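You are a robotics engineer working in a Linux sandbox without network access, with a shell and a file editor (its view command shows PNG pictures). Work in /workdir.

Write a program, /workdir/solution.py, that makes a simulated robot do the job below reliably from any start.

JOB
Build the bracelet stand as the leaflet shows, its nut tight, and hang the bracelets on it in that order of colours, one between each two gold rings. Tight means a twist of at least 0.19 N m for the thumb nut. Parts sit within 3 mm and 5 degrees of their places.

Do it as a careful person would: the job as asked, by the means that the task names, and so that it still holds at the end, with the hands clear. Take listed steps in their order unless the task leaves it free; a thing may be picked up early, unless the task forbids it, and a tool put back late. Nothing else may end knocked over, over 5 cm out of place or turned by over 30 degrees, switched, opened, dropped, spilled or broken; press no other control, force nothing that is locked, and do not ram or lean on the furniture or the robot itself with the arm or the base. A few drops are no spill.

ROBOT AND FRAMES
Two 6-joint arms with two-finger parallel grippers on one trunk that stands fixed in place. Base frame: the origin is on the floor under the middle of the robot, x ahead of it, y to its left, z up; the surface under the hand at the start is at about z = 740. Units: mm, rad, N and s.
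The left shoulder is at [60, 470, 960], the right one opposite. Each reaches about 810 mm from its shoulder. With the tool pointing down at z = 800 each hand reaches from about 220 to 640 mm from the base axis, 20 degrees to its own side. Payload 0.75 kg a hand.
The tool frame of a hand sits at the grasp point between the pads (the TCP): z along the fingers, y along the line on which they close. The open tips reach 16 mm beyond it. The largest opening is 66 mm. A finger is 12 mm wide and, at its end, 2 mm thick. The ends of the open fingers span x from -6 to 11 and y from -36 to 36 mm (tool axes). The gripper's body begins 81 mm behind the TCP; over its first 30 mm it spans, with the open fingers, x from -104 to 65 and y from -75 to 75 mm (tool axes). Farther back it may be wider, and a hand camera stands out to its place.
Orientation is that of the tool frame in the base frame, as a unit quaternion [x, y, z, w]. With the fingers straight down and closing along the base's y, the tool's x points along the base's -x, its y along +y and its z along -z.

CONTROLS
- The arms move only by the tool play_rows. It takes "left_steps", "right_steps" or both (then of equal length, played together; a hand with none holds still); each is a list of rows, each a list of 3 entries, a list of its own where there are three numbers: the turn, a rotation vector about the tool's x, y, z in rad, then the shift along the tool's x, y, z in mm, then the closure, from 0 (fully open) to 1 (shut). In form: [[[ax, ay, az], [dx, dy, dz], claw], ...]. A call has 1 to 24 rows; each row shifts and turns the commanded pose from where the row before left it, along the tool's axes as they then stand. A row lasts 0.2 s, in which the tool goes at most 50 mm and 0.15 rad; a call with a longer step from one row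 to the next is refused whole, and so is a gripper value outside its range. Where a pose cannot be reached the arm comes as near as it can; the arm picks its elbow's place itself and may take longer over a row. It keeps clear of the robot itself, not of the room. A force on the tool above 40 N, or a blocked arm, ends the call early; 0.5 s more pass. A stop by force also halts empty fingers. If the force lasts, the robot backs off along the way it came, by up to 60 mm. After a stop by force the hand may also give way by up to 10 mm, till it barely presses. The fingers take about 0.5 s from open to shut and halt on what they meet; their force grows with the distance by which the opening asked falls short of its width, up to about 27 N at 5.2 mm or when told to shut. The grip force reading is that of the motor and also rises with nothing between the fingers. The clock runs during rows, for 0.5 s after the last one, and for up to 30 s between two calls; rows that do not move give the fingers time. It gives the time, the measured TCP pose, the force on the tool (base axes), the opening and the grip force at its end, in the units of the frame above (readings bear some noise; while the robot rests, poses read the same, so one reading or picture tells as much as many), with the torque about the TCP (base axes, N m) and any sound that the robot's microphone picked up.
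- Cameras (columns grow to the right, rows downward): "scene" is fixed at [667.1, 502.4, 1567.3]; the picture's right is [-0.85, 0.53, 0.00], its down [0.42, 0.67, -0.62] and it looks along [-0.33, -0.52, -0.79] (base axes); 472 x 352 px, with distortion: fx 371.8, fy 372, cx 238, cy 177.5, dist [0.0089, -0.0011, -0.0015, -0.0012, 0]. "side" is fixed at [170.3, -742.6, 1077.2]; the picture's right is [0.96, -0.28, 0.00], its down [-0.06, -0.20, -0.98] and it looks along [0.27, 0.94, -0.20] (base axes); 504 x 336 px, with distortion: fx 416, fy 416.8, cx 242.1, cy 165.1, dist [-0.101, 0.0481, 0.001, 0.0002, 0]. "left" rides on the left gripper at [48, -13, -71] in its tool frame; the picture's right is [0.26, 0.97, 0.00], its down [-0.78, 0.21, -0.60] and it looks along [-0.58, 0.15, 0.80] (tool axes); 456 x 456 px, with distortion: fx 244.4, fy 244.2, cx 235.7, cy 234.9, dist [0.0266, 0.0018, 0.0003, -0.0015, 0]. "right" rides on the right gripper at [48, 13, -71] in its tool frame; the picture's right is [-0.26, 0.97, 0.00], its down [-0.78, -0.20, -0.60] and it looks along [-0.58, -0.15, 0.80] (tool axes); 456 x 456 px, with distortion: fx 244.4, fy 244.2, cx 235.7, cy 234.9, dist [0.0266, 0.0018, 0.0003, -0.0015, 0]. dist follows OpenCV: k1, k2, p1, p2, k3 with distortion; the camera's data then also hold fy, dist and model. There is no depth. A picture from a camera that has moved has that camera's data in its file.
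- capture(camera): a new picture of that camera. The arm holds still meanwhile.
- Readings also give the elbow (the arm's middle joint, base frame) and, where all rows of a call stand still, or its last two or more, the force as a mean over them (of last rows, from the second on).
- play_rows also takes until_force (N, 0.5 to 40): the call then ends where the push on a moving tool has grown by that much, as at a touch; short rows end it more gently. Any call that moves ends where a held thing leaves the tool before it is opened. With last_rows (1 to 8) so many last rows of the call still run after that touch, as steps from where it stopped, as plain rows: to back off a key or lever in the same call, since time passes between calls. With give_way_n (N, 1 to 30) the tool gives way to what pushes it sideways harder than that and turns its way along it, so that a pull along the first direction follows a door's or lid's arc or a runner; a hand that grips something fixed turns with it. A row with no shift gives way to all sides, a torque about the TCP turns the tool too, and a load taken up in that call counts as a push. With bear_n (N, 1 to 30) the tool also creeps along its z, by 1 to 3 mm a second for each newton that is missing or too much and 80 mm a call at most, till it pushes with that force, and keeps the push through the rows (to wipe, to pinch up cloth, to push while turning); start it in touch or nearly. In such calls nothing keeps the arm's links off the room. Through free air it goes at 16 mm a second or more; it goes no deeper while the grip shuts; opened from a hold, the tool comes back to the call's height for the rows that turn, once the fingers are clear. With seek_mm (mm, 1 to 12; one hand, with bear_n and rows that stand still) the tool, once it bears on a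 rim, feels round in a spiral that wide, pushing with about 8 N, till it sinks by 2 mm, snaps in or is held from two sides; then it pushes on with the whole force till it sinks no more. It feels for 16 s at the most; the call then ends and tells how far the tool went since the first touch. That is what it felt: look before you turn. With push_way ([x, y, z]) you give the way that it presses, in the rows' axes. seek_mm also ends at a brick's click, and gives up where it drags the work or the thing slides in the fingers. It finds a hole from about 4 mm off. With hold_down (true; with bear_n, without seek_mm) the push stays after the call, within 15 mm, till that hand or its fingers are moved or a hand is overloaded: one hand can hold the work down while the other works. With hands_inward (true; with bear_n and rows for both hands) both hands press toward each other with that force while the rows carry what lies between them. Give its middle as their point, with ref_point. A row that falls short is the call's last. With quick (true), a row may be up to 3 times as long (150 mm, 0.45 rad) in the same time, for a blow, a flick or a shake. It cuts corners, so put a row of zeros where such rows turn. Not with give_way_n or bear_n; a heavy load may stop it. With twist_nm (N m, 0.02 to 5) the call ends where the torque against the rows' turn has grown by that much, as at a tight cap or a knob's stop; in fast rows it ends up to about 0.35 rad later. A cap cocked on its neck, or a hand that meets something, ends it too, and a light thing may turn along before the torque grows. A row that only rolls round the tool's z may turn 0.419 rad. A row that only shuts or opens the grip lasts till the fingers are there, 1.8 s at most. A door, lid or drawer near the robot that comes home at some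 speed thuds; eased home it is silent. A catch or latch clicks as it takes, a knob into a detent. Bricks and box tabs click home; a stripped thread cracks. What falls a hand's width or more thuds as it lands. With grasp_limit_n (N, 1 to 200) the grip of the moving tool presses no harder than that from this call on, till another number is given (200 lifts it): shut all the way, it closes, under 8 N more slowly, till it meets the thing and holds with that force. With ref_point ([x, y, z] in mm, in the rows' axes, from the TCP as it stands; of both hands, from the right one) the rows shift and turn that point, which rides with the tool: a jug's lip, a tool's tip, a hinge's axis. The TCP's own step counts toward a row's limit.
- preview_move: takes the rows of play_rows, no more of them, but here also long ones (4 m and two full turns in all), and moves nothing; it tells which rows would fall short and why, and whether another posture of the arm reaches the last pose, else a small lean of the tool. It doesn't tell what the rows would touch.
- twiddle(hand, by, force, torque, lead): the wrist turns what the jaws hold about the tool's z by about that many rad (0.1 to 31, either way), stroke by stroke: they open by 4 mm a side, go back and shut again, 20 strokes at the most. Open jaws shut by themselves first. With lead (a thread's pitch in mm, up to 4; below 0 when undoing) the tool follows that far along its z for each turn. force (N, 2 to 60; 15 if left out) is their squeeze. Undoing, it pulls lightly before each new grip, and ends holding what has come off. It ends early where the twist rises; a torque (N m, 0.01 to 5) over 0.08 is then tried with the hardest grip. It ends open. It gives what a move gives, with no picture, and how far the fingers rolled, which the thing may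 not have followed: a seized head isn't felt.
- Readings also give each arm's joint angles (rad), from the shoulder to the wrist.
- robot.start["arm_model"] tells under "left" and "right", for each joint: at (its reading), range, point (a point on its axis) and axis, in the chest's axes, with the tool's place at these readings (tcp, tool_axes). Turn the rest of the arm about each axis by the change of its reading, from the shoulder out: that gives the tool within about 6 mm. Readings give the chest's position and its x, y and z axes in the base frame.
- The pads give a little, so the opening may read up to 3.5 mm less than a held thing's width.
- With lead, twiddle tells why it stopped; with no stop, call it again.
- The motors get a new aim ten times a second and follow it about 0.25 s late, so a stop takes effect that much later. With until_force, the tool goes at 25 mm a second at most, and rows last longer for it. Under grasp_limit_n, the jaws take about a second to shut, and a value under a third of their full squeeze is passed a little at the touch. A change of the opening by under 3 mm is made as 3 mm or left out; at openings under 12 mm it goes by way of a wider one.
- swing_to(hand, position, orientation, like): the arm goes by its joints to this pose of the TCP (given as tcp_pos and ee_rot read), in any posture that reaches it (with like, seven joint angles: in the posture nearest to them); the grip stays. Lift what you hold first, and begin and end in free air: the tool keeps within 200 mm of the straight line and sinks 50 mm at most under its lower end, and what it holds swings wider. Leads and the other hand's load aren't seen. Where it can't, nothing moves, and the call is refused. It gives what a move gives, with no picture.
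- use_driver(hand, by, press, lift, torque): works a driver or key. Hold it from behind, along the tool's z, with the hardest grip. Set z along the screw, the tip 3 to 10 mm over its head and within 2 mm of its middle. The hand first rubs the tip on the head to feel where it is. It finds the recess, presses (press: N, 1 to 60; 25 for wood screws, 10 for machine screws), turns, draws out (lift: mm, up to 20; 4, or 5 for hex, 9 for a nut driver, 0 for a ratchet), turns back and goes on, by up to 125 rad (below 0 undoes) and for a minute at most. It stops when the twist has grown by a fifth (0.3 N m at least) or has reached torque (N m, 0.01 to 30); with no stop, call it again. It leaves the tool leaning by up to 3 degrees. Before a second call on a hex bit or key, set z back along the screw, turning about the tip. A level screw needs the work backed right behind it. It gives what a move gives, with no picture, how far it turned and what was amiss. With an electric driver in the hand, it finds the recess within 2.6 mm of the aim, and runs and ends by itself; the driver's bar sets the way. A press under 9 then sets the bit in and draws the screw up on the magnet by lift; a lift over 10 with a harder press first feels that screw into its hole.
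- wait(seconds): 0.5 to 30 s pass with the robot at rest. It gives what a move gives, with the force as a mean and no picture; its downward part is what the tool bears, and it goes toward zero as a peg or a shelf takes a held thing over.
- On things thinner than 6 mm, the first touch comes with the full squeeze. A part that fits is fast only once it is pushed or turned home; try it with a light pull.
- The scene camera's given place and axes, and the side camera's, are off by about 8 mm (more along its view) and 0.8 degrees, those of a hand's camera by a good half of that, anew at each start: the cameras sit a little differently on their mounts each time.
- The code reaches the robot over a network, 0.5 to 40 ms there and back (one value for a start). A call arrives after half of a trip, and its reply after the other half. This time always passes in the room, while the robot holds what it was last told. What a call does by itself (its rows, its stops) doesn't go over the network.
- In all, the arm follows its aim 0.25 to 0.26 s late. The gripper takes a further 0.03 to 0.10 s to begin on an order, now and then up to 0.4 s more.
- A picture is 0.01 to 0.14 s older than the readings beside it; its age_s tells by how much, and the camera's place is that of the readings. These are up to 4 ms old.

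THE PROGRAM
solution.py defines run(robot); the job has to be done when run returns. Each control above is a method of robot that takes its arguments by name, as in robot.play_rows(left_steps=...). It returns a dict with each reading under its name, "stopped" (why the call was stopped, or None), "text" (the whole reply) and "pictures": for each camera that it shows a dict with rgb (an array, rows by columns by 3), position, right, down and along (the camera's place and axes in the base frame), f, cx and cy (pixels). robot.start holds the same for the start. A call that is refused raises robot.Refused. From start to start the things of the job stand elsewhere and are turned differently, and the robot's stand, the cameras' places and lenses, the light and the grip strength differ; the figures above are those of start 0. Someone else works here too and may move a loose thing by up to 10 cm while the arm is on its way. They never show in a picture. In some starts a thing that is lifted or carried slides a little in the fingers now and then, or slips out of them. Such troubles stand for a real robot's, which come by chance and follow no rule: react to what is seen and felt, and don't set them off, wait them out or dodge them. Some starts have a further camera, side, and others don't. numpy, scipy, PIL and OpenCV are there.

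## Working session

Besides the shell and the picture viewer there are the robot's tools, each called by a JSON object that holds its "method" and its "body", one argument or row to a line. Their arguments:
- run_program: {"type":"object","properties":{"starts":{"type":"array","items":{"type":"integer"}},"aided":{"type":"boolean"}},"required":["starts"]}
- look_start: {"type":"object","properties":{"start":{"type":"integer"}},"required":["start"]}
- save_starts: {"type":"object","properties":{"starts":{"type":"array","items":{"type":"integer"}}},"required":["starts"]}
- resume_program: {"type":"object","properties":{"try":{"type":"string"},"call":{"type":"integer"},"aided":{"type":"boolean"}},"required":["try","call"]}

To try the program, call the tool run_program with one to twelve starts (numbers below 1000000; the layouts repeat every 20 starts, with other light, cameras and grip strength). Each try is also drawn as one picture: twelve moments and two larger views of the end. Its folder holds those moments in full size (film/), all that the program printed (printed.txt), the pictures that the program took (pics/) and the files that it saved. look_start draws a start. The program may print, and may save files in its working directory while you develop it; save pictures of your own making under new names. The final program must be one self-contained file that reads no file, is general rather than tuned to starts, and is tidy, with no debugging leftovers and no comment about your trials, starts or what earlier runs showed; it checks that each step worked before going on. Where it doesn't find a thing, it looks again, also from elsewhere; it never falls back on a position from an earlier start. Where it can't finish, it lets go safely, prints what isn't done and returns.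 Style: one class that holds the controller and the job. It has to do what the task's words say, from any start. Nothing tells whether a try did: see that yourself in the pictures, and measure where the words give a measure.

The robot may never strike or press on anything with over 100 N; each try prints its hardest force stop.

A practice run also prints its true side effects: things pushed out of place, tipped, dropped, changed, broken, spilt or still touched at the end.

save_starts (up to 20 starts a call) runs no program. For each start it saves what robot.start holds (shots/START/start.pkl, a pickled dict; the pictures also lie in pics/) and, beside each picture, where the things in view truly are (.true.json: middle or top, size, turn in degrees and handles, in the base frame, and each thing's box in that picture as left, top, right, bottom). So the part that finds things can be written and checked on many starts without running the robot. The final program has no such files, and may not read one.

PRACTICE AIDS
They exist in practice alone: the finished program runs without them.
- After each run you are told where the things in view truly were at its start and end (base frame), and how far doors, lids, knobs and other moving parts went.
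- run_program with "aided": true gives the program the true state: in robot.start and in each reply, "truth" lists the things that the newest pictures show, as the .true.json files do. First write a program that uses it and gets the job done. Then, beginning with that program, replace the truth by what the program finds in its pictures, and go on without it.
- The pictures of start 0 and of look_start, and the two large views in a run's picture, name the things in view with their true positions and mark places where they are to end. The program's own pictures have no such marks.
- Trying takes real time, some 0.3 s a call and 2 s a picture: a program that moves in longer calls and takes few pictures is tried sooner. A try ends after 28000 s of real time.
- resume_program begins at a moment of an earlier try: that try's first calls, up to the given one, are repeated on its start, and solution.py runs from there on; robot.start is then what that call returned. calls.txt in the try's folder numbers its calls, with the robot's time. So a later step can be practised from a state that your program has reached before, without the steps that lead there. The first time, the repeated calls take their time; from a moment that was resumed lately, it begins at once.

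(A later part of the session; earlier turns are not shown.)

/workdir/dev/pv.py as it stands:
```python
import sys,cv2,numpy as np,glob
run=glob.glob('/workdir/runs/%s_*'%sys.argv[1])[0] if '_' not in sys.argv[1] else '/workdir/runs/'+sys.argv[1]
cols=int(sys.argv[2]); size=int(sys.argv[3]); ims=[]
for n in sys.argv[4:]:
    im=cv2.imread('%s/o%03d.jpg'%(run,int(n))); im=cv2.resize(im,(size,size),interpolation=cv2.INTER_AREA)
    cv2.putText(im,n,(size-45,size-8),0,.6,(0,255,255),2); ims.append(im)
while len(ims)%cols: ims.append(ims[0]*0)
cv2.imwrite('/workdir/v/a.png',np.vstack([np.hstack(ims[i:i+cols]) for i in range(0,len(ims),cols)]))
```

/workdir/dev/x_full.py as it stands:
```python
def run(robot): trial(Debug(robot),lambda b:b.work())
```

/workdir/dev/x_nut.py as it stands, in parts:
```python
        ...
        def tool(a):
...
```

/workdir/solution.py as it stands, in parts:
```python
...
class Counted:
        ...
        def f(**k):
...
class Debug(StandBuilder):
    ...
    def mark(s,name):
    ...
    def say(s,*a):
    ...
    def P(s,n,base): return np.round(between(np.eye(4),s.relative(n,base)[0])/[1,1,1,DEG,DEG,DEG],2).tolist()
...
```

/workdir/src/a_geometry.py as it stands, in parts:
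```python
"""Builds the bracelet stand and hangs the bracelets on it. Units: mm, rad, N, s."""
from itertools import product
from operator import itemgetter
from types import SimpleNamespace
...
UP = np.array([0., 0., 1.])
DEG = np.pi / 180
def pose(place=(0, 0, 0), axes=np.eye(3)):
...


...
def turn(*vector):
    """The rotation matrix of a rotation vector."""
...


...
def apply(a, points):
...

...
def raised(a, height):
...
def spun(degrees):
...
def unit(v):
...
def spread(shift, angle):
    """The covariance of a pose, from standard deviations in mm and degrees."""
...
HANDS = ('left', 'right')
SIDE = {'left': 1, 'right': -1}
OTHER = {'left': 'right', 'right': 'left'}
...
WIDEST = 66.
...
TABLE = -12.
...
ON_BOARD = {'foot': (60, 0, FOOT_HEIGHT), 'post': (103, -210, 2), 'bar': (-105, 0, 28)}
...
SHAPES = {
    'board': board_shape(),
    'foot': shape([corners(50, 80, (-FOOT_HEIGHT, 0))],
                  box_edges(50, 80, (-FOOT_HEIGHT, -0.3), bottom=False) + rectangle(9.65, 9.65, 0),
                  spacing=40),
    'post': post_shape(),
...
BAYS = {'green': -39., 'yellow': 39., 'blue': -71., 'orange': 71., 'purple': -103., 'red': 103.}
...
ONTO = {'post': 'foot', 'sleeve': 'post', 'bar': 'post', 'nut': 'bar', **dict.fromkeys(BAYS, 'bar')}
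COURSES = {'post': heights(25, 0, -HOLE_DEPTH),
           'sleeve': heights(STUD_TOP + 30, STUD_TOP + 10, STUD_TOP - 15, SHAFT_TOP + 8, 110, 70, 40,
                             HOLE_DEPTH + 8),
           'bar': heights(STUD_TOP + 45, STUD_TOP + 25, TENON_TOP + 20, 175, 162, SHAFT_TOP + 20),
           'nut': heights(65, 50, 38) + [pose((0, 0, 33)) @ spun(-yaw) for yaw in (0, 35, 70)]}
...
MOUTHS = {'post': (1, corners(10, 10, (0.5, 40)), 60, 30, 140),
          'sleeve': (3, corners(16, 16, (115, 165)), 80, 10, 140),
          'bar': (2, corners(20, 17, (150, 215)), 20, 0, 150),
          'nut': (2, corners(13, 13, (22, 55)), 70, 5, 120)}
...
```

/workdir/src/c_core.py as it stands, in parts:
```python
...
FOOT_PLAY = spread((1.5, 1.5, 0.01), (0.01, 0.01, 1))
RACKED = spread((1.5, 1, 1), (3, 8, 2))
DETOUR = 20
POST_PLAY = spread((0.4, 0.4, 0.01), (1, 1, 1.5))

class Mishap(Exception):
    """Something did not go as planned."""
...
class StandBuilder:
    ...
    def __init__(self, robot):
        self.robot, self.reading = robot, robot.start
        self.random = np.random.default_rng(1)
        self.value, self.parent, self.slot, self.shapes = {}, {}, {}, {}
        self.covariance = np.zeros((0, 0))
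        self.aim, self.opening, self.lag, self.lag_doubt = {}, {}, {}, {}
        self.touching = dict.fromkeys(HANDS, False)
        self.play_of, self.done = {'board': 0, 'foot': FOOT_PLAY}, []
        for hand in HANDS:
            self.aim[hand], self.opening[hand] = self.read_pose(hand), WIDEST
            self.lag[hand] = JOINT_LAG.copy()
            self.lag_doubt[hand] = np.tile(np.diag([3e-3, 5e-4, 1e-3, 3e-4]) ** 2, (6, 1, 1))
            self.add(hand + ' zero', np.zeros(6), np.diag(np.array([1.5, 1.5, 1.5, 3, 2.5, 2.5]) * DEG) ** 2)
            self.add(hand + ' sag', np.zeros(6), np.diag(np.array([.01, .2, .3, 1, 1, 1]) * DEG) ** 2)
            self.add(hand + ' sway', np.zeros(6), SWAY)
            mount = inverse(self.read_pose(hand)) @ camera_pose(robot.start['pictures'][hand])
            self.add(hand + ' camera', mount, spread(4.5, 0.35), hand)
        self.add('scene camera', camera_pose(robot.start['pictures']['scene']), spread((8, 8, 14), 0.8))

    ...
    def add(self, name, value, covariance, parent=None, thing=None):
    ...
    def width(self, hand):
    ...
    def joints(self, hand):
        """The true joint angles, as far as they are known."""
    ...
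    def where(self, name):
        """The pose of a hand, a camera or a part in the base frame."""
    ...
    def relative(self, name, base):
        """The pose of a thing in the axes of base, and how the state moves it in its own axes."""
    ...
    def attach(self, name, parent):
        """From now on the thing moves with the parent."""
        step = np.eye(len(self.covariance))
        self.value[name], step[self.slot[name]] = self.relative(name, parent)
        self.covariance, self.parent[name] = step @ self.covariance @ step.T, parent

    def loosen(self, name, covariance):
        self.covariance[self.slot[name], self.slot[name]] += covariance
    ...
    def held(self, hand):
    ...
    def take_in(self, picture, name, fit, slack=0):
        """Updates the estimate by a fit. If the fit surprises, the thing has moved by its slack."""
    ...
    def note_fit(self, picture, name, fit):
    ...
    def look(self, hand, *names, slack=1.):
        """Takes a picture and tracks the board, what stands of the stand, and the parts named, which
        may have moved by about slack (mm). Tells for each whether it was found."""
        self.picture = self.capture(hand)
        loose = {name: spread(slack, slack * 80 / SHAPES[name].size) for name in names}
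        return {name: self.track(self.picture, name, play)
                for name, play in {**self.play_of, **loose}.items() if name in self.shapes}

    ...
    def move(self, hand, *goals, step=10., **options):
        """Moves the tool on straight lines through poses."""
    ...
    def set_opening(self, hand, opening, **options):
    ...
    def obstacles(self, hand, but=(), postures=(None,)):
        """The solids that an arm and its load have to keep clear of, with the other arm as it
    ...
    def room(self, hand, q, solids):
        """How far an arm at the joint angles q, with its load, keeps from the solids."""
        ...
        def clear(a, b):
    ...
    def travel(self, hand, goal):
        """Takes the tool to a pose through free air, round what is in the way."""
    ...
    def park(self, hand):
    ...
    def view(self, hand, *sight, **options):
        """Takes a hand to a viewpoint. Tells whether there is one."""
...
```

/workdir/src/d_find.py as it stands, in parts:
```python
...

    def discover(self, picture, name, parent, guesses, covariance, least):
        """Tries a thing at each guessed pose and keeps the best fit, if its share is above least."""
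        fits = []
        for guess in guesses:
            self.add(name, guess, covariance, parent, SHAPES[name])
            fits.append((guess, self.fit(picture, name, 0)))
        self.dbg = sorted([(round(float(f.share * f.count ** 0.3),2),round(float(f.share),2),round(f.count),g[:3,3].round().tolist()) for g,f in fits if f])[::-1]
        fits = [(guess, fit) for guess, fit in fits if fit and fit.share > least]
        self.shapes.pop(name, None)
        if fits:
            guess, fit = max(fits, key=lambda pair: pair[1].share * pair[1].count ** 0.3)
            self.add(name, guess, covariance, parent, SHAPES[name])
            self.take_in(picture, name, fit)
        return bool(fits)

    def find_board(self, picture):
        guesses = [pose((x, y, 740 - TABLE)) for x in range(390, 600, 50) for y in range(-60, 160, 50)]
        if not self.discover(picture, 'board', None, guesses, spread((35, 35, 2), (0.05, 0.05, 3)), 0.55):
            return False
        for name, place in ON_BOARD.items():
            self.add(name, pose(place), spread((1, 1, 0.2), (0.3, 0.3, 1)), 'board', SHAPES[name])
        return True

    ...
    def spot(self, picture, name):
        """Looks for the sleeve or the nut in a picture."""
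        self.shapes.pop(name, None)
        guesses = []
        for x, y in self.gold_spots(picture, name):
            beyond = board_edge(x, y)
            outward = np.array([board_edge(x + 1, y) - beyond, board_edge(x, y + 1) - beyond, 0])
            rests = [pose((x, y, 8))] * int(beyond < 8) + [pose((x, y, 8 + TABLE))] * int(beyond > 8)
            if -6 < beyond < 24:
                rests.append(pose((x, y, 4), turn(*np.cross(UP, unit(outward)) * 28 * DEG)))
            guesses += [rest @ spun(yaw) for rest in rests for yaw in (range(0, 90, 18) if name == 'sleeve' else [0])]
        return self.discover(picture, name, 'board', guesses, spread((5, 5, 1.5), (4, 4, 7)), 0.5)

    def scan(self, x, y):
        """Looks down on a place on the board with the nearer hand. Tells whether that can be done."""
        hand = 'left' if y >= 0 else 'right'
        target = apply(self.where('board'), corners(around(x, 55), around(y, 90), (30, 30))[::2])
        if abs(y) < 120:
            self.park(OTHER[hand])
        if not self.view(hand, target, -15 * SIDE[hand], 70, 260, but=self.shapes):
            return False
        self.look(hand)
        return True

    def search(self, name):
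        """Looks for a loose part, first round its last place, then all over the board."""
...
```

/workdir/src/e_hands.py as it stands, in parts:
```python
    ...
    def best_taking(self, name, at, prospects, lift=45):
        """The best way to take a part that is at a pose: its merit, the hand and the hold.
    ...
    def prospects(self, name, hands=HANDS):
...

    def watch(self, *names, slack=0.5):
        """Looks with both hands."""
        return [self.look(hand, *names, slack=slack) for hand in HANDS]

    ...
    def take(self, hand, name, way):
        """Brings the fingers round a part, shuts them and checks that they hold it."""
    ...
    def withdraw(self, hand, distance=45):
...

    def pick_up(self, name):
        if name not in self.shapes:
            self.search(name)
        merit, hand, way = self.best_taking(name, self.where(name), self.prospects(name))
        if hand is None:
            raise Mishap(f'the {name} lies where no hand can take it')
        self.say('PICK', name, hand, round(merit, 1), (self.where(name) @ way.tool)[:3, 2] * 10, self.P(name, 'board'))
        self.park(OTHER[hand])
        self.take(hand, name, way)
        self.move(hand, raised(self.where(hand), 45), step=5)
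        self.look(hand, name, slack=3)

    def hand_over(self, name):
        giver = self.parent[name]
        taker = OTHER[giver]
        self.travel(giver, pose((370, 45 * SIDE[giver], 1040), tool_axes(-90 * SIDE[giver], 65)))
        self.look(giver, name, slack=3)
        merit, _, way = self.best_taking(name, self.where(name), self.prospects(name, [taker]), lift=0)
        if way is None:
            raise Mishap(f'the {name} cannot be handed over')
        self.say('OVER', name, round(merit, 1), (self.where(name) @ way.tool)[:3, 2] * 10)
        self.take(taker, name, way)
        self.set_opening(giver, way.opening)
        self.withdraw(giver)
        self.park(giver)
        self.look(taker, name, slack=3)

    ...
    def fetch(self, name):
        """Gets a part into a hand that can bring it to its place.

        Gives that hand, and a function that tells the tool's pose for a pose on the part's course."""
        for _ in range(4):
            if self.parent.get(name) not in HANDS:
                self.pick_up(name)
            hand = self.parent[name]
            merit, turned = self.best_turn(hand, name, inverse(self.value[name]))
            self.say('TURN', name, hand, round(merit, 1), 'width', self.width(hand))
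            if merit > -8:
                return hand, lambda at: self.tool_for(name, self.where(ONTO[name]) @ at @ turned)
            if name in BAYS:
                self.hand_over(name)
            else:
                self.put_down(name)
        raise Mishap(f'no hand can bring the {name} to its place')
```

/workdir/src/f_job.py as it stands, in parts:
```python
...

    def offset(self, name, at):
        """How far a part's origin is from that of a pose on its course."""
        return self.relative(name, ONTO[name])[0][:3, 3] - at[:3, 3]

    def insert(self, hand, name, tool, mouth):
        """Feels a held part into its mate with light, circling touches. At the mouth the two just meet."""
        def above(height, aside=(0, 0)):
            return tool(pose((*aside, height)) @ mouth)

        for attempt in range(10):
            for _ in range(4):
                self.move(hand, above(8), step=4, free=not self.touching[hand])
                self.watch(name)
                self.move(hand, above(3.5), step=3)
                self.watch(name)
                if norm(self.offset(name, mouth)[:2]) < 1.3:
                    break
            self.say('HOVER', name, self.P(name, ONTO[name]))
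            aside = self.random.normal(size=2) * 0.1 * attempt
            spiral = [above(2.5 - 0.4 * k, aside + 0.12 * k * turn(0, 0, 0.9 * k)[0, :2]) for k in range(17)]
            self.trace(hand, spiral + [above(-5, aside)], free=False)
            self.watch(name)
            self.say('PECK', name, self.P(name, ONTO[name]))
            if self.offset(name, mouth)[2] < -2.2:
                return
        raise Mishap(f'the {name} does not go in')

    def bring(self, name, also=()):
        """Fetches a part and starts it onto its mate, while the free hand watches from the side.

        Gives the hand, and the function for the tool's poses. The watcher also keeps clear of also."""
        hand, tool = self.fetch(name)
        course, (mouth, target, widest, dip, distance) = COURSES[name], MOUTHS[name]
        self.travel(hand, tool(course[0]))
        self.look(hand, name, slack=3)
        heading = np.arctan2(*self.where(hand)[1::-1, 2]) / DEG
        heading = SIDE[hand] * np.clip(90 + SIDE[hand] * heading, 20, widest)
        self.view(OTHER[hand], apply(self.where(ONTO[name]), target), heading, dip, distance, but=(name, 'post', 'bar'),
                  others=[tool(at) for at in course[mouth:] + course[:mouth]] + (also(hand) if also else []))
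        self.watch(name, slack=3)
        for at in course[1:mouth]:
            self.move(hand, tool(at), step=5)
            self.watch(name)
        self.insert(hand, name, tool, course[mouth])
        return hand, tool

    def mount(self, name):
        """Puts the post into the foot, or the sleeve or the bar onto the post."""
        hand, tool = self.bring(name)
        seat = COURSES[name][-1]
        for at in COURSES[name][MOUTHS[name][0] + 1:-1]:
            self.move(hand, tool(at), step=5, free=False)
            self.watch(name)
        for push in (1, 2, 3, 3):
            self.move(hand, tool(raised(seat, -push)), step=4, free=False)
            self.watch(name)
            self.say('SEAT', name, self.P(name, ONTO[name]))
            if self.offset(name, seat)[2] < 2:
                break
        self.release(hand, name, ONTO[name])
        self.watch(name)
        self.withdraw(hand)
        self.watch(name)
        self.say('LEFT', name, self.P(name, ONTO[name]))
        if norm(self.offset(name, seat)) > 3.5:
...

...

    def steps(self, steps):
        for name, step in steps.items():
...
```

```bash
cd /workdir; python3 - <<'E'
p='/workdir/src/c_core.py'; s=open(p).read()
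s=s.replace("""        self.play_of, self.done = {'board': 0, 'foot': FOOT_PLAY}, []
""","""        self.play_of, self.lying, self.done = {'board': 0, 'foot': FOOT_PLAY}, set(), []
""")
s=s.replace("""        loose = {name: spread(slack, slack * 80 / SHAPES[name].size) for name in names}
""","""        loose = {name: spread(slack, slack * 80 / SHAPES[name].size) * (FLAT if name in self.lying else 1)
                 for name in names}
""")
s=s.replace("""        self.covariance, self.parent[name] = step @ self.covariance @ step.T, parent
""","""        self.covariance, self.parent[name] = step @ self.covariance @ step.T, parent
        self.lying.discard(name)
""")
s=s.replace("DETOUR = 20\n","FLAT = np.diag([1, 1, 0.01, 0.01, 0.01, 1])\nDETOUR = 20\n")
open(p,'w').write(s)
p='/workdir/src/d_find.py'; s=open(p).read()
old=s[s.index("    def discover("):s.index("        for name, place in ON_BOARD")]
s=s.replace(old,'''    def discover(self, picture, name, parent, guesses, least):
        """Tries a thing at each guess, a pose with its covariance, and keeps the best fit, if its
        share is above least."""
        fits = []
        for guess in guesses:
            self.add(name, *guess, parent, SHAPES[name])
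            fits.append((guess, self.fit(picture, name, 0)))
        self.dbg = sorted([(round(float(f.share * f.count ** 0.3),2),round(float(f.share),2),round(f.count),g[0][:3,3].round().tolist()) for g,f in fits if f])[::-1]
        fits = [(guess, fit) for guess, fit in fits if fit and fit.share > least]
        self.shapes.pop(name, None)
        if fits:
            guess, fit = max(fits, key=lambda pair: pair[1].share * pair[1].count ** 0.3)
            self.add(name, *guess, parent, SHAPES[name])
            self.take_in(picture, name, fit)
            self.note_fit(picture, name, fit)
            self.say('FOUND', name, self.P(name, parent), self.dbg[:2])
        return bool(fits)

    def find_board(self, picture):
        guesses = [(pose((x, y, 740 - TABLE)), spread((35, 35, 2), (0.05, 0.05, 3)))
                   for x in range(390, 600, 50) for y in range(-60, 160, 50)]
        if not self.discover(picture, 'board', None, guesses, 0.55):
            return False
''')
old=s[s.index("            rests = [pose((x, y, 8))]"):s.index("    def scan(")]
s=s.replace(old,'''            flat, slanting = spread((5, 5, 0.4), (0.4, 0.4, 7)), spread((5, 5, 2), (5, 5, 7))
            rests = [(pose((x, y, 8)), flat)] * int(beyond < 8) + [(pose((x, y, 8 + TABLE)), flat)] * int(beyond > 8)
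            if -6 < beyond < 24:
                rests.append((pose((x, y, 4), turn(*np.cross(UP, unit(outward)) * 28 * DEG)), slanting))
            guesses += [(rest @ spun(yaw), doubt) for rest, doubt in rests
                        for yaw in (range(0, 90, 18) if name == 'sleeve' else [0])]
        found = self.discover(picture, name, 'board', guesses, 0.5)
        self.lying.discard(name)
        if found and self.value[name][2, 2] > np.cos(2 * DEG):
            self.lying.add(name)
        return found

''')
open(p,'w').write(s)

p='/workdir/src/e_hands.py'; s=open(p).read()
old=s[s.index("    def pick_up("):s.index("    def hand_over(")]
s=s.replace(old,'''    def pick_up(self, name):
        lift = 0.1 if self.progress(name) else 45
        merit, hand, way = self.best_taking(name, self.where(name), self.prospects(name), lift)
        if hand is None:
            raise Mishap(f'the {name} lies where no hand can take it')
        self.say('PICK', name, hand, round(merit, 1), (self.where(name) @ way.tool)[:3, 2] * 10, self.P(name, 'board'))
        self.park(OTHER[hand])
        self.take(hand, name, way)
        self.move(hand, raised(self.where(hand), lift), step=5)
        self.look(hand, name, slack=3)

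''')
s=s.replace("""            if self.parent.get(name) not in HANDS:""","""            if self.parent[name] not in HANDS:""")
s=s.replace('''    def watch(self''','''    def offset(self, name, at):
        """How far a part's origin is from that of a pose on its course."""
        return self.relative(name, ONTO[name])[0][:3, 3] - at[:3, 3]

    def progress(self, name):
        """The number of the next pose on a part's course, once it is on its mate. Before that, 0."""
        course = COURSES[name]
        mouth, along = MOUTHS[name][0] if name in MOUTHS else 2, unit(course[1] - course[0])
        along = unit(course[1][:3, 3] - course[0][:3, 3])
        beyond = self.offset(name, course[mouth])
        if beyond @ along < 2 or norm(np.cross(beyond, along)) > (12 if name in BAYS else 4):
            return 0
        return min(sum(self.offset(name, at) @ along > 0 for at in course), len(course) - 2 if name in BAYS else len(course) - 1)

    def watch(self'''.replace(", along = MOUTHS[name][0] if name in MOUTHS else 2, unit(course[1] - course[0])"," = MOUTHS[name][0] if name in MOUTHS else 2"))
open(p,'w').write(s)

p='/workdir/src/f_job.py'; s=open(p).read()
old=s[s.index("    def offset("):s.index("    def insert(")]
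s=s.replace(old,'')
old=s[s.index("        course, (mouth, target, widest, dip, distance)"):s.index("    def mount(")]
s=s.replace(old,'''        course, (mouth, target, widest, dip, distance) = COURSES[name], MOUTHS[name]
        started = self.progress(name)
        if not started:
            self.travel(hand, tool(course[0]))
            self.look(hand, name, slack=3)
        heading = np.arctan2(*self.where(hand)[1::-1, 2]) / DEG
        heading = SIDE[hand] * np.clip(90 + SIDE[hand] * heading, 20, widest)
        ok = self.view(OTHER[hand], apply(self.where(ONTO[name]), target), heading, dip, distance, but=(name, 'post', 'bar'),
                  others=[tool(at) for at in course[mouth:] + course[:mouth]] + (also(hand) if also else []))
        self.say('OBSERVER', ok, self.where(OTHER[hand])[:3, 3], self.where(OTHER[hand])[:3, 2] * 10)
        self.watch(name, slack=3)
        if not started:
            for at in course[1:mouth]:
                self.move(hand, tool(at), step=5)
                self.watch(name)
            self.insert(hand, name, tool, course[mouth])
        return hand, tool

''')
s=s.replace("for at in COURSES[name][MOUTHS[name][0] + 1:-1]:","for at in COURSES[name][self.progress(name):-1]:")
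s=s.replace("""        self.travel(hand, tool(course[0]))
        for at in course[1:-1]:
""","""        started = self.progress(name)
        if not started:
            self.travel(hand, tool(course[0]))
        for at in course[max(started, 1):-1]:
""")
old=s[s.index("    def steps("):]
s=s.replace(old,'''    def clear_off(self, hand):
        """Opens an empty hand and draws it back from whatever is near."""
        self.set_opening(hand, min(max(self.opening[hand], self.width(hand) + 20), WIDEST))
        if self.room(hand, self.joints(hand), self.obstacles(hand)) < 15:
            with suppress(Mishap):
                self.withdraw(hand)

    def recover(self, name, trouble):
        """Finds out where a part is after a mishap, and gets the empty hands clear."""
        holder = self.parent.get(name)
        if holder in HANDS and self.width(holder) < 4:
            self.attach(name, 'board')
            self.shapes.pop(name)
        if isinstance(trouble, Lost):
            self.spot(self.picture, name)
        for hand in HANDS:
            if not self.held(hand):
                self.clear_off(hand)

    def steps(self, steps):
        for name, step in steps.items():
            if name in self.done:
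                continue
            for attempt in range(5):
                try:
                    if name not in self.shapes:
                        self.search(name)
                    step(name)
                    break
                except Mishap as trouble:
                    self.say('TROUBLE', name, trouble, [f.name + ':' + str(f.lineno) for f in traceback.extract_tb(trouble.__traceback__)][1:])
                    self.mark(f'trouble_{name}{attempt}')
                    if attempt == 4:
                        raise
                    self.recover(name, trouble)
            self.done.append(name)
            self.mark(name)
        for hand in HANDS:
            self.park(hand)
''')
open(p,'w').write(s)
p='/workdir/src/a_geometry.py'; s=open(p).read()
s=s.replace("from itertools import product\n","from contextlib import suppress\nfrom itertools import product\n")
open(p,'w').write(s)
E
dev/b.sh x_full.py; python3 -c "exec(open('solution.py').read())"; grep -n "def progress" -A10 src/e_hands.py
```

```text
60:    def progress(self, name):
61-        """The number of the next pose on a part's course, once it is on its mate. Before that, 0."""
62-        course = COURSES[name]
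63-        mouth = MOUTHS[name][0] if name in MOUTHS else 2
64-        along = unit(course[1][:3, 3] - course[0][:3, 3])
65-        beyond = self.offset(name, course[mouth])
66-        if beyond @ along < 2 or norm(np.cross(beyond, along)) > (12 if name in BAYS else 4):
67-            return 0
68-        return min(sum(self.offset(name, at) @ along > 0 for at in course), len(course) - 2 if name in BAYS else len(course) - 1)
69-
70-    def watch(self, *names, slack=0.5):
```

{"method": "run_program", "body": {
  "starts": [3,16]
}}

```text
start 3: the program ran to its end; ended at 862 s after 488 calls; force stops 0; side effects: bracelet green is still touched; picture: runs/029_start3/film.png
truly, at the start (base frame, mm): square post middle [538.0, -175.0, 846.0], turned -90.0 degrees; square sleeve middle [521.0, 312.0, 760.0], turned 178.0 degrees; velvet bar middle [330.0, 35.0, 780.0], turned -90.0 degrees; bead bracelet middle [427.0, 230.0, 792.0], turned -172.0 degrees; bead bracelet middle [427.0, -210.0, 792.0], turned -172.0 degrees; bead bracelet middle [427.0, -110.0, 792.0], turned -172.0 degrees; bead bracelet middle [427.0, 280.0, 792.0], turned -172.0 degrees; bead bracelet middle [427.0, 180.0, 792.0], turned -172.0 degrees; bead bracelet middle [427.0, -160.0, 792.0], turned -172.0 degrees; thumb nut middle [535.0, 260.0, 760.0], turned 90.0 degrees; bracelet board middle [435.0, 35.0, 761.0], turned -90.0 degrees; marble foot middle [495.0, 35.0, 765.0], turned -90.0 degrees; bracelet stand leaflet middle [712.0, -48.0, 873.0], turned -84.0 degrees
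truly, at the end (base frame, mm): square post middle [495.0, 35.0, 850.0], turned -91.0 degrees; square sleeve middle [495.0, 35.0, 786.0], turned -91.0 degrees; velvet bar middle [495.0, 35.0, 913.0], turned -91.0 degrees; bead bracelet middle [427.0, 229.0, 792.0], turned 90.0 degrees; bead bracelet middle [427.0, -211.0, 792.0], turned 90.0 degrees; bead bracelet middle [427.0, -111.0, 792.0], turned 90.0 degrees; bead bracelet middle [519.0, 174.0, 984.0], turned -96.0 degrees; bead bracelet middle [427.0, 179.0, 792.0], turned 90.0 degrees; bead bracelet middle [427.0, -161.0, 792.0], turned 90.0 degrees; thumb nut middle [495.0, 35.0, 941.0], turned 114.0 degrees; marble foot middle [495.0, 35.0, 765.0], turned -90.0 degrees; bracelet board middle [435.0, 35.0, 761.0], turned -90.0 degrees; bracelet stand leaflet middle [712.0, -48.0, 873.0], turned -84.0 degrees
[ 822.7] TROUBLE green the green cannot be handed over ['hang:1530', 'fetch:1378', 'hand_over:1333']
[ 833.9] TROUBLE green the green cannot be handed over ['hang:1530', 'fetch:1378', 'hand_over:1333']
[ 842.9] TROUBLE green the green cannot be handed over ['hang:1530', 'fetch:1378', 'hand_over:1333']
[ 851.5] TROUBLE green the green cannot be handed over ['hang:1530', 'fetch:1378', 'hand_over:1333']
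[ 861.5] TROUBLE green the green cannot be handed over ['hang:1530', 'fetch:1378', 'hand_over:1333']
FAILED Mishap('the green cannot be handed over') ['trial:1676', '<lambda>:1689', 'work:1553', 'steps:1582', 'hang:1530', 'fetch:1378', 'hand_over:1333']
cpu 80.88978604399999

start 16: the program ran to its end; ended at 201 s after 116 calls; force stops 1, the hardest at 41 N; side effects: tbar shoe is still touched; picture: runs/029_start16/film.png
truly, at the start (base frame, mm): square post middle [638.0, -175.0, 846.0], turned -90.0 degrees; square sleeve middle [371.0, 32.0, 748.0], turned 61.0 degrees; velvet bar middle [430.0, 35.0, 780.0], turned -90.0 degrees; bead bracelet middle [527.0, 230.0, 792.0], turned -178.0 degrees; bead bracelet middle [527.0, -210.0, 792.0], turned -178.0 degrees; bead bracelet middle [527.0, -110.0, 792.0], turned -178.0 degrees; bead bracelet middle [527.0, 280.0, 792.0], turned -178.0 degrees; bead bracelet middle [527.0, 180.0, 792.0], turned -178.0 degrees; bead bracelet middle [527.0, -160.0, 792.0], turned -178.0 degrees; thumb nut middle [635.0, 260.0, 760.0], turned 90.0 degrees; bracelet board middle [535.0, 35.0, 761.0], turned -90.0 degrees; oil vial middle [545.0, -645.0, 774.0], turned -90.0 degrees; marble foot middle [595.0, 35.0, 765.0], turned -90.0 degrees
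truly, at the end (base frame, mm): square post middle [595.0, 35.0, 850.0], turned -90.0 degrees; square sleeve middle [430.0, -219.0, 802.0], turned 26.0 degrees; velvet bar middle [431.0, 47.0, 780.0], turned -90.0 degrees; bead bracelet middle [527.0, 230.0, 792.0], turned 90.0 degrees; bead bracelet middle [527.0, -210.0, 792.0], turned 90.0 degrees; bead bracelet middle [527.0, -110.0, 792.0], turned 90.0 degrees; bead bracelet middle [527.0, 280.0, 792.0], turned 90.0 degrees; bead bracelet middle [527.0, 180.0, 792.0], turned 90.0 degrees; bead bracelet middle [527.0, -160.0, 792.0], turned 90.0 degrees; thumb nut middle [635.0, 260.0, 760.0], turned 90.0 degrees; bracelet board middle [535.0, 35.0, 761.0], turned -90.0 degrees; marble foot middle [595.0, 35.0, 765.0], turned -90.0 degrees; oil vial middle [545.0, -645.0, 774.0], turned -90.0 degrees; polish bottle middle [645.0, -610.0, 781.0], turned -90.0 degrees
[ 122.7] TROUBLE sleeve stopped in row 13 (right hand): the force on the tool passed its limit at 41 N (the readings are from after the stop); the commanded pose is now the measured one ['mount:1433', 'bring:1412', 'fetch:1371', 'pick_up:1322', 'take:1295', 'move:947', 'follow:1654', 'follow:904', 'play:1648', 'play:872']
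[ 153.0] TROUBLE sleeve there is no place to lay the sleeve ['mount:1433', 'bring:1412', 'fetch:1380', 'put_down:1355']
[ 198.2] TROUBLE sleeve there is no place to lay the sleeve ['mount:1433', 'bring:1412', 'fetch:1380', 'put_down:1355']
[ 199.9] TROUBLE sleeve there is no place to lay the sleeve ['mount:1433', 'bring:1412', 'fetch:1380', 'put_down:1355']
[ 201.4] TROUBLE sleeve there is no place to lay the sleeve ['mount:1433', 'bring:1412', 'fetch:1380', 'put_down:1355']
FAILED Mishap('there is no place to lay the sleeve') ['trial:1676', '<lambda>:1689', 'work:1553', 'steps:1582', 'mount:1433', 'bring:1412', 'fetch:1380', 'put_down:1355']
cpu 19.301711305999998
```

```bash
cd /workdir; cat > dev/lg.sh <<'E'
#!/bin/sh
grep -v -e '  move' -e '  pic' /workdir/runs/$1/log.txt | cut -c1-${2:-150}
E
chmod +x dev/lg.sh; dev/lg.sh 029_start3 | sed -n '/MARK bar/,$p' | head -50; dev/lg.sh 029_start16 | head -30
```

```text
[ 253.4] MARK bar call 170
[ 253.4] PICK nut left 9.1 [-0.2 -7.4 -6.7] [98.55, 225.4, 7.97, -0.04, -0.1, -1.4]
[ 293.1] TURN nut left 15.3 width 25.1
[ 317.1] OBSERVER True [384.1 -61.2 969.4] [ 3.9  9.2 -0.6]
[ 323.7] HOVER nut [1.17, -0.52, 39.83, 0.19, -1.14, 44.57]
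[ 328.7] PECK nut [-1.2, 0.56, 33.98, 0.17, -0.56, 45.1]
[ 335.1] STROKE 25 -90 50
[ 355.6] stroke [0.24, -0.52, 33.8] 26.0 [-0.12, -0.1, 0.17] 0
[ 371.9] stroke [-0.73, 0.83, 32.74] 25.1 [-0.06, -0.16, 0.16] 0
[ 388.0] stroke [0.27, 2.68, 31.68] 25.1 [0.04, -0.1, 0.12] 0
[ 408.7] stroke [0.63, 2.55, 31.43] 25.1 [-0.02, -0.08, 0.13] 0
[ 425.2] stroke [0.55, 3.54, 30.76] 24.8 [-0.03, -0.25, 0.16] 0
[ 440.2] stroke [0.23, 2.62, 31.19] 25.1 [-0.05, -0.18, 0.17] 0
[ 455.2] stroke [0.44, 4.77, 31.94] 25.1 [-0.03, -0.19, 0.12] 0
[ 471.0] stroke [0.92, 1.61, 30.84] 25.1 [0.08, -0.12, 0.12] 0
[ 488.8] stroke [-0.13, 1.67, 30.43] 25.1 [-0.09, -0.15, 0.14] 0
[ 506.1] stroke [1.52, 6.02, 31.3] 25.1 [-0.01, -0.22, 0.14] 0
[ 524.4] stroke [5.52, 4.75, 29.93] 25.1 [-0.04, -0.22, 0.16] 0
[ 540.0] stroke [7.13, 4.12, 29.0] 25.1 [-0.02, -0.16, 0.15] 0
[ 556.4] stroke [5.51, 7.89, 28.79] 25.1 [0.02, -0.19, 0.12] 0
[ 573.8] stroke [6.24, 8.55, 28.6] 25.1 [-0.05, -0.27, 0.11] 0
[ 591.8] stroke [6.64, 8.76, 28.0] 25.1 [0.06, -0.2, 0.16] 0
[ 605.2] stroke [6.9, 9.08, 27.89] 25.1 [-0.07, -0.21, 0.12] 0
[ 620.0] stroke [7.02, 9.27, 27.79] 25.1 [-0.07, -0.29, 0.16] 0
[ 634.8] stroke [7.27, 9.33, 27.26] 25.1 [-0.09, -0.21, 0.17] 0
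[ 648.2] stroke [7.23, 9.29, 27.12] 25.1 [-0.01, -0.28, 0.16] 0
[ 664.1]   TEXT stopped in row 21 (left hand): the held thing left the tool; the commanded pose is now the measured one
[ 664.1] stroke [7.15, 9.5, 26.68] 0.0 [0.09, 0.05, -0.1] False
[ 680.8]   TEXT stopped in row 18 (left hand): the held thing left the tool; the commanded pose is now the measured one
[ 680.8] stroke [7.77, 10.38, 26.87] 0.0 [0.01, 0.09, -0.07] False
[ 695.8]   TEXT stopped in row 12 (left hand): the held thing left the tool; the commanded pose is now the measured one
[ 695.8] stroke [7.23, 11.75, 27.06] 0.0 [0.03, 0.02, 0.04] False
[ 711.3]   TEXT stopped in row 16 (left hand): the held thing left the tool; the commanded pose is now the measured one
[ 711.3] stroke [7.23, 10.35, 26.86] 0.0 [0.0, 0.12, -0.07] False
[ 724.0]   TEXT stopped in row 11 (left hand): the held thing left the tool; the commanded pose is now the measured one
[ 724.0] stroke [7.38, 10.29, 26.86] 0.0 [0.08, 0.09, 0.05] False
[ 737.4]   TEXT stopped in row 8 (left hand): the held thing left the tool; the commanded pose is now the measured one
[ 737.4] stroke [7.56, 9.92, 27.01] 0.0 [-0.04, 0.01, -0.01] False
[ 753.4]   TEXT stopped in row 14 (left hand): the held thing left the tool; the commanded pose is now the measured one
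[ 753.4] stroke [7.71, 10.81, 26.97] 0.0 [0.08, -0.03, -0.01] False
[ 763.3]   TEXT stopped in row 6 (left hand): the torque grew by the amount asked; the commanded pose is now the measured one
[ 763.3] stroke [6.84, 10.65, 26.84] 25.1 [-0.15, -0.17, -0.04] True
[ 774.2] SKEW -3.913010158717597
[ 775.9] SKEW -1.5837613994999842
[ 777.6] SKEW -1.595219800535176
[ 783.7] MARK nut call 451
[ 783.7] PICK green left -5.0 [ 8.1 -0.  -5.9] [-8.0, 245.0, 40.0, 0.0, 0.0, 0.0]
[ 814.9] TURN green left -8.6 width 8.4
[ 822.7] TROUBLE green the green cannot be handed over ['hang:1530', 'fetch:1378', 'hand_over:1333']
[ 822.7] MARK trouble_green0 call 472
[   0.0] FOUND board [551.06, 26.03, 751.97, 0.0, 0.0, 0.14] [(2.73, 0.66, 113, [590.0, -10.0, 752.0]), (2.72, 0.66, 112, [590.0, 40.0, 752.0])]
[  23.1] FOUND sleeve [-158.19, 7.39, -0.22, -3.03, -22.0, 62.98] [(1.49, 0.67, 14, [-149.0, 3.0, 4.0]), (0.71, 0.33, 13, [-149.0, 3.0, 4.0])]
[  33.5] FOUND nut [100.5, 224.84, 8.01, -0.03, -0.12, -0.64] [(1.59, 0.55, 33, [100.0, 225.0, 8.0]), (0.8, 0.39, 11, [217.0, -102.0, -4.0])]
[  36.3] HUES [230.   2. 118.  44. 270.  20.] [[61.0, 73.0, 134.0], [151.0, 50.0, 46.0], [65.0, 104.0, 64.0], [200.25, 165.25, 69.25], [129.5, 94.5, 1
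[  36.3] MARK survey call 17
[  36.3] PICK post right 7.2 [ 5.6  5.5 -6.2] [103.0, -210.0, 2.0, 0.0, 0.0, 0.0]
[  68.3] TURN post right 13.9 width 24.6
[  82.3] OBSERVER True [553.1  86.8 854.8] [ 5.6 -5.8 -5.9]
[  86.6] HOVER post [0.77, 0.38, 6.2, -0.29, -0.01, 0.13]
[  91.6] PECK post [-0.09, -0.48, -7.51, -0.17, 0.66, -0.15]
[  94.1] SEAT post [0.5, 0.46, -20.76, -0.09, 0.11, 0.04]
[  99.0] LEFT post [0.05, 0.21, -21.14, -0.05, -0.01, 0.02]
[  99.0] MARK post call 60
[  99.0] PICK sleeve right -21.3 [-0.6  3.3 -9.4] [-158.39, 6.87, -0.25, -2.81, -22.07, 63.01]
[ 122.7]   TEXT stops so far: 1, the hardest at 41 N
[ 122.7]   TEXT stopped in row 13 (right hand): the force on the tool passed its limit at 41 N (the readings are from after the stop); the commanded p
[ 122.7] TROUBLE sleeve stopped in row 13 (right hand): the force on the tool passed its limit at 41 N (the readings are from after the stop); the com
[ 122.7] MARK trouble_sleeve0 call 68
[ 123.8]   TEXT stops so far: 1, the hardest at 41 N
[ 125.2]   TEXT stops so far: 1, the hardest at 41 N
[ 127.9]   TEXT stops so far: 1, the hardest at 41 N
[ 127.9] PICK sleeve right -25.6 [ 2.5  4.2 -8.7] [-165.26, -0.63, -6.88, 2.36, -3.61, 58.44]
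[ 130.1]   TEXT stops so far: 1, the hardest at 41 N
[ 135.7]   TEXT stops so far: 1, the hardest at 41 N
[ 136.6]   TEXT stops so far: 1, the hardest at 41 N
[ 139.7]   TEXT stops so far: 1, the hardest at 41 N
[ 142.8]   TEXT stops so far: 1, the hardest at 41 N
[ 144.5]   TEXT stops so far: 1, the hardest at 41 N
[ 146.2]   TEXT stops so far: 1, the hardest at 41 N
[ 147.9]   TEXT stops so far: 1, the hardest at 41 N
```

```bash
cd /workdir; sed -n '/STROKE/,/556.4/p' runs/029_start3/log.txt | grep -e pic -e stroke | cut -c9-120 | head -64
```

```text
   pic 115 right bar:0.52/112/901 nut:0.52/27/-1
   pic 116 left  board:0.94/35/0 bar:0.60/161/-0 nut:0.56/42/-6
   pic 117 left  board:0.91/37/0 bar:0.57/149/-12 nut:0.54/39/-14
   pic 118 left  board:0.92/53/0 bar:0.54/164/-13 nut:0.57/44/-12
 stroke [0.24, -0.52, 33.8] 26.0 [-0.12, -0.1, 0.17] 0
   pic 119 right bar:0.54/115/269 nut:0.55/35/206
   pic 120 left  board:0.93/40/0 bar:0.55/157/-0 nut:0.58/45/58
   pic 121 left  board:0.91/40/0 bar:0.57/169/-11 nut:0.60/47/-12
 stroke [-0.73, 0.83, 32.74] 25.1 [-0.06, -0.16, 0.16] 0
   pic 122 right bar:0.52/111/50 nut:0.62/35/27
   pic 123 left  board:0.93/43/0 bar:0.44/127/-1 nut:0.63/46/32
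 stroke [0.27, 2.68, 31.68] 25.1 [0.04, -0.1, 0.12] 0
   pic 124 right bar:0.44/93/66 nut:0.60/33/35
   pic 125 left  board:0.93/42/0 bar:0.45/132/-1 nut:0.60/44/27
   pic 126 left  board:0.87/40/0 bar:0.51/146/-5 nut:0.56/42/-13
   pic 127 left  board:0.91/41/0 bar:0.50/144/-13 nut:0.56/42/-14
 stroke [0.63, 2.55, 31.43] 25.1 [-0.02, -0.08, 0.13] 0
   pic 128 right bar:0.45/96/323 nut:0.61/35/-4
   pic 129 left  board:0.92/42/0 bar:0.42/116/0 nut:0.61/43/29
   pic 130 left  board:0.88/41/0 bar:0.49/144/15 nut:0.52/40/-1
   pic 131 left  board:0.93/42/0 bar:0.50/143/-3 nut:0.54/40/-14
 stroke [0.55, 3.54, 30.76] 24.8 [-0.03, -0.25, 0.16] 0
   pic 132 right bar:0.45/95/40 nut:0.56/32/7
   pic 133 left  board:0.94/43/0 bar:0.42/116/10 nut:0.61/43/8
   pic 134 left  board:0.92/42/0 bar:0.48/139/3 nut:0.57/43/-14
 stroke [0.23, 2.62, 31.19] 25.1 [-0.05, -0.18, 0.17] 0
   pic 135 right bar:0.44/93/20 nut:0.58/33/4
   pic 136 left  board:0.93/51/0 foot:0.84/13/-3 bar:0.35/92/0 nut:0.68/47/56
   pic 137 left  board:0.90/42/0 bar:0.38/104/0 nut:0.59/45/-10
 stroke [0.44, 4.77, 31.94] 25.1 [-0.03, -0.19, 0.12] 0
   pic 138 right bar:0.44/92/148 nut:0.56/30/66
   pic 139 left  board:0.94/42/0 bar:0.51/150/6 nut:0.56/41/-3
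   pic 140 left  board:0.90/38/0 bar:0.50/146/-9 nut:0.56/41/-13
 stroke [0.92, 1.61, 30.84] 25.1 [0.08, -0.12, 0.12] 0
   pic 141 right bar:0.46/94/183 nut:0.54/29/31
   pic 142 left  board:0.94/40/0 bar:0.53/159/11 nut:0.54/40/2
   pic 143 left  board:0.92/41/0 bar:0.50/147/73 nut:0.54/42/-4
 stroke [-0.13, 1.67, 30.43] 25.1 [-0.09, -0.15, 0.14] 0
   pic 144 right bar:0.47/101/261 nut:0.46/30/290
   pic 145 left  board:0.94/42/0 bar:0.36/98/0 nut:0.57/39/52
   pic 146 left  board:0.86/40/0 foot:0.80/12/9 bar:0.27/71/0 nut:0.51/38/-7
 stroke [1.52, 6.02, 31.3] 25.1 [-0.01, -0.22, 0.14] 0
   pic 147 right bar:0.38/75/0 nut:0.50/29/39
   pic 148 left  board:0.93/43/0 foot:0.95/15/-3 bar:0.28/74/0 nut:0.64/44/26
   pic 149 left  board:0.91/40/0 bar:0.28/73/0 nut:0.63/44/-10
   pic 150 left  board:0.93/39/0 bar:0.28/73/0 nut:0.64/45/-13
 stroke [5.52, 4.75, 29.93] 25.1 [-0.04, -0.22, 0.16] 0
   pic 151 right bar:0.36/72/0 nut:0.46/25/33
   pic 152 left  board:0.93/40/0 bar:0.30/77/0 nut:0.59/42/7
   pic 153 left  board:0.93/38/0 bar:0.25/65/0 nut:0.63/45/-7
 stroke [7.13, 4.12, 29.0] 25.1 [-0.02, -0.16, 0.15] 0
   pic 154 right bar:0.40/84/0 nut:0.55/28/391
   pic 155 left  board:0.94/39/0 bar:0.27/78/0 nut:0.56/37/11
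   pic 156 left  board:0.87/40/0 bar:0.29/78/0 nut:0.58/42/-3
```

```bash
cd /workdir; python3 dev/pv.py 029_start3 2 800 114 115 116 136
```

```text
(no output)
```

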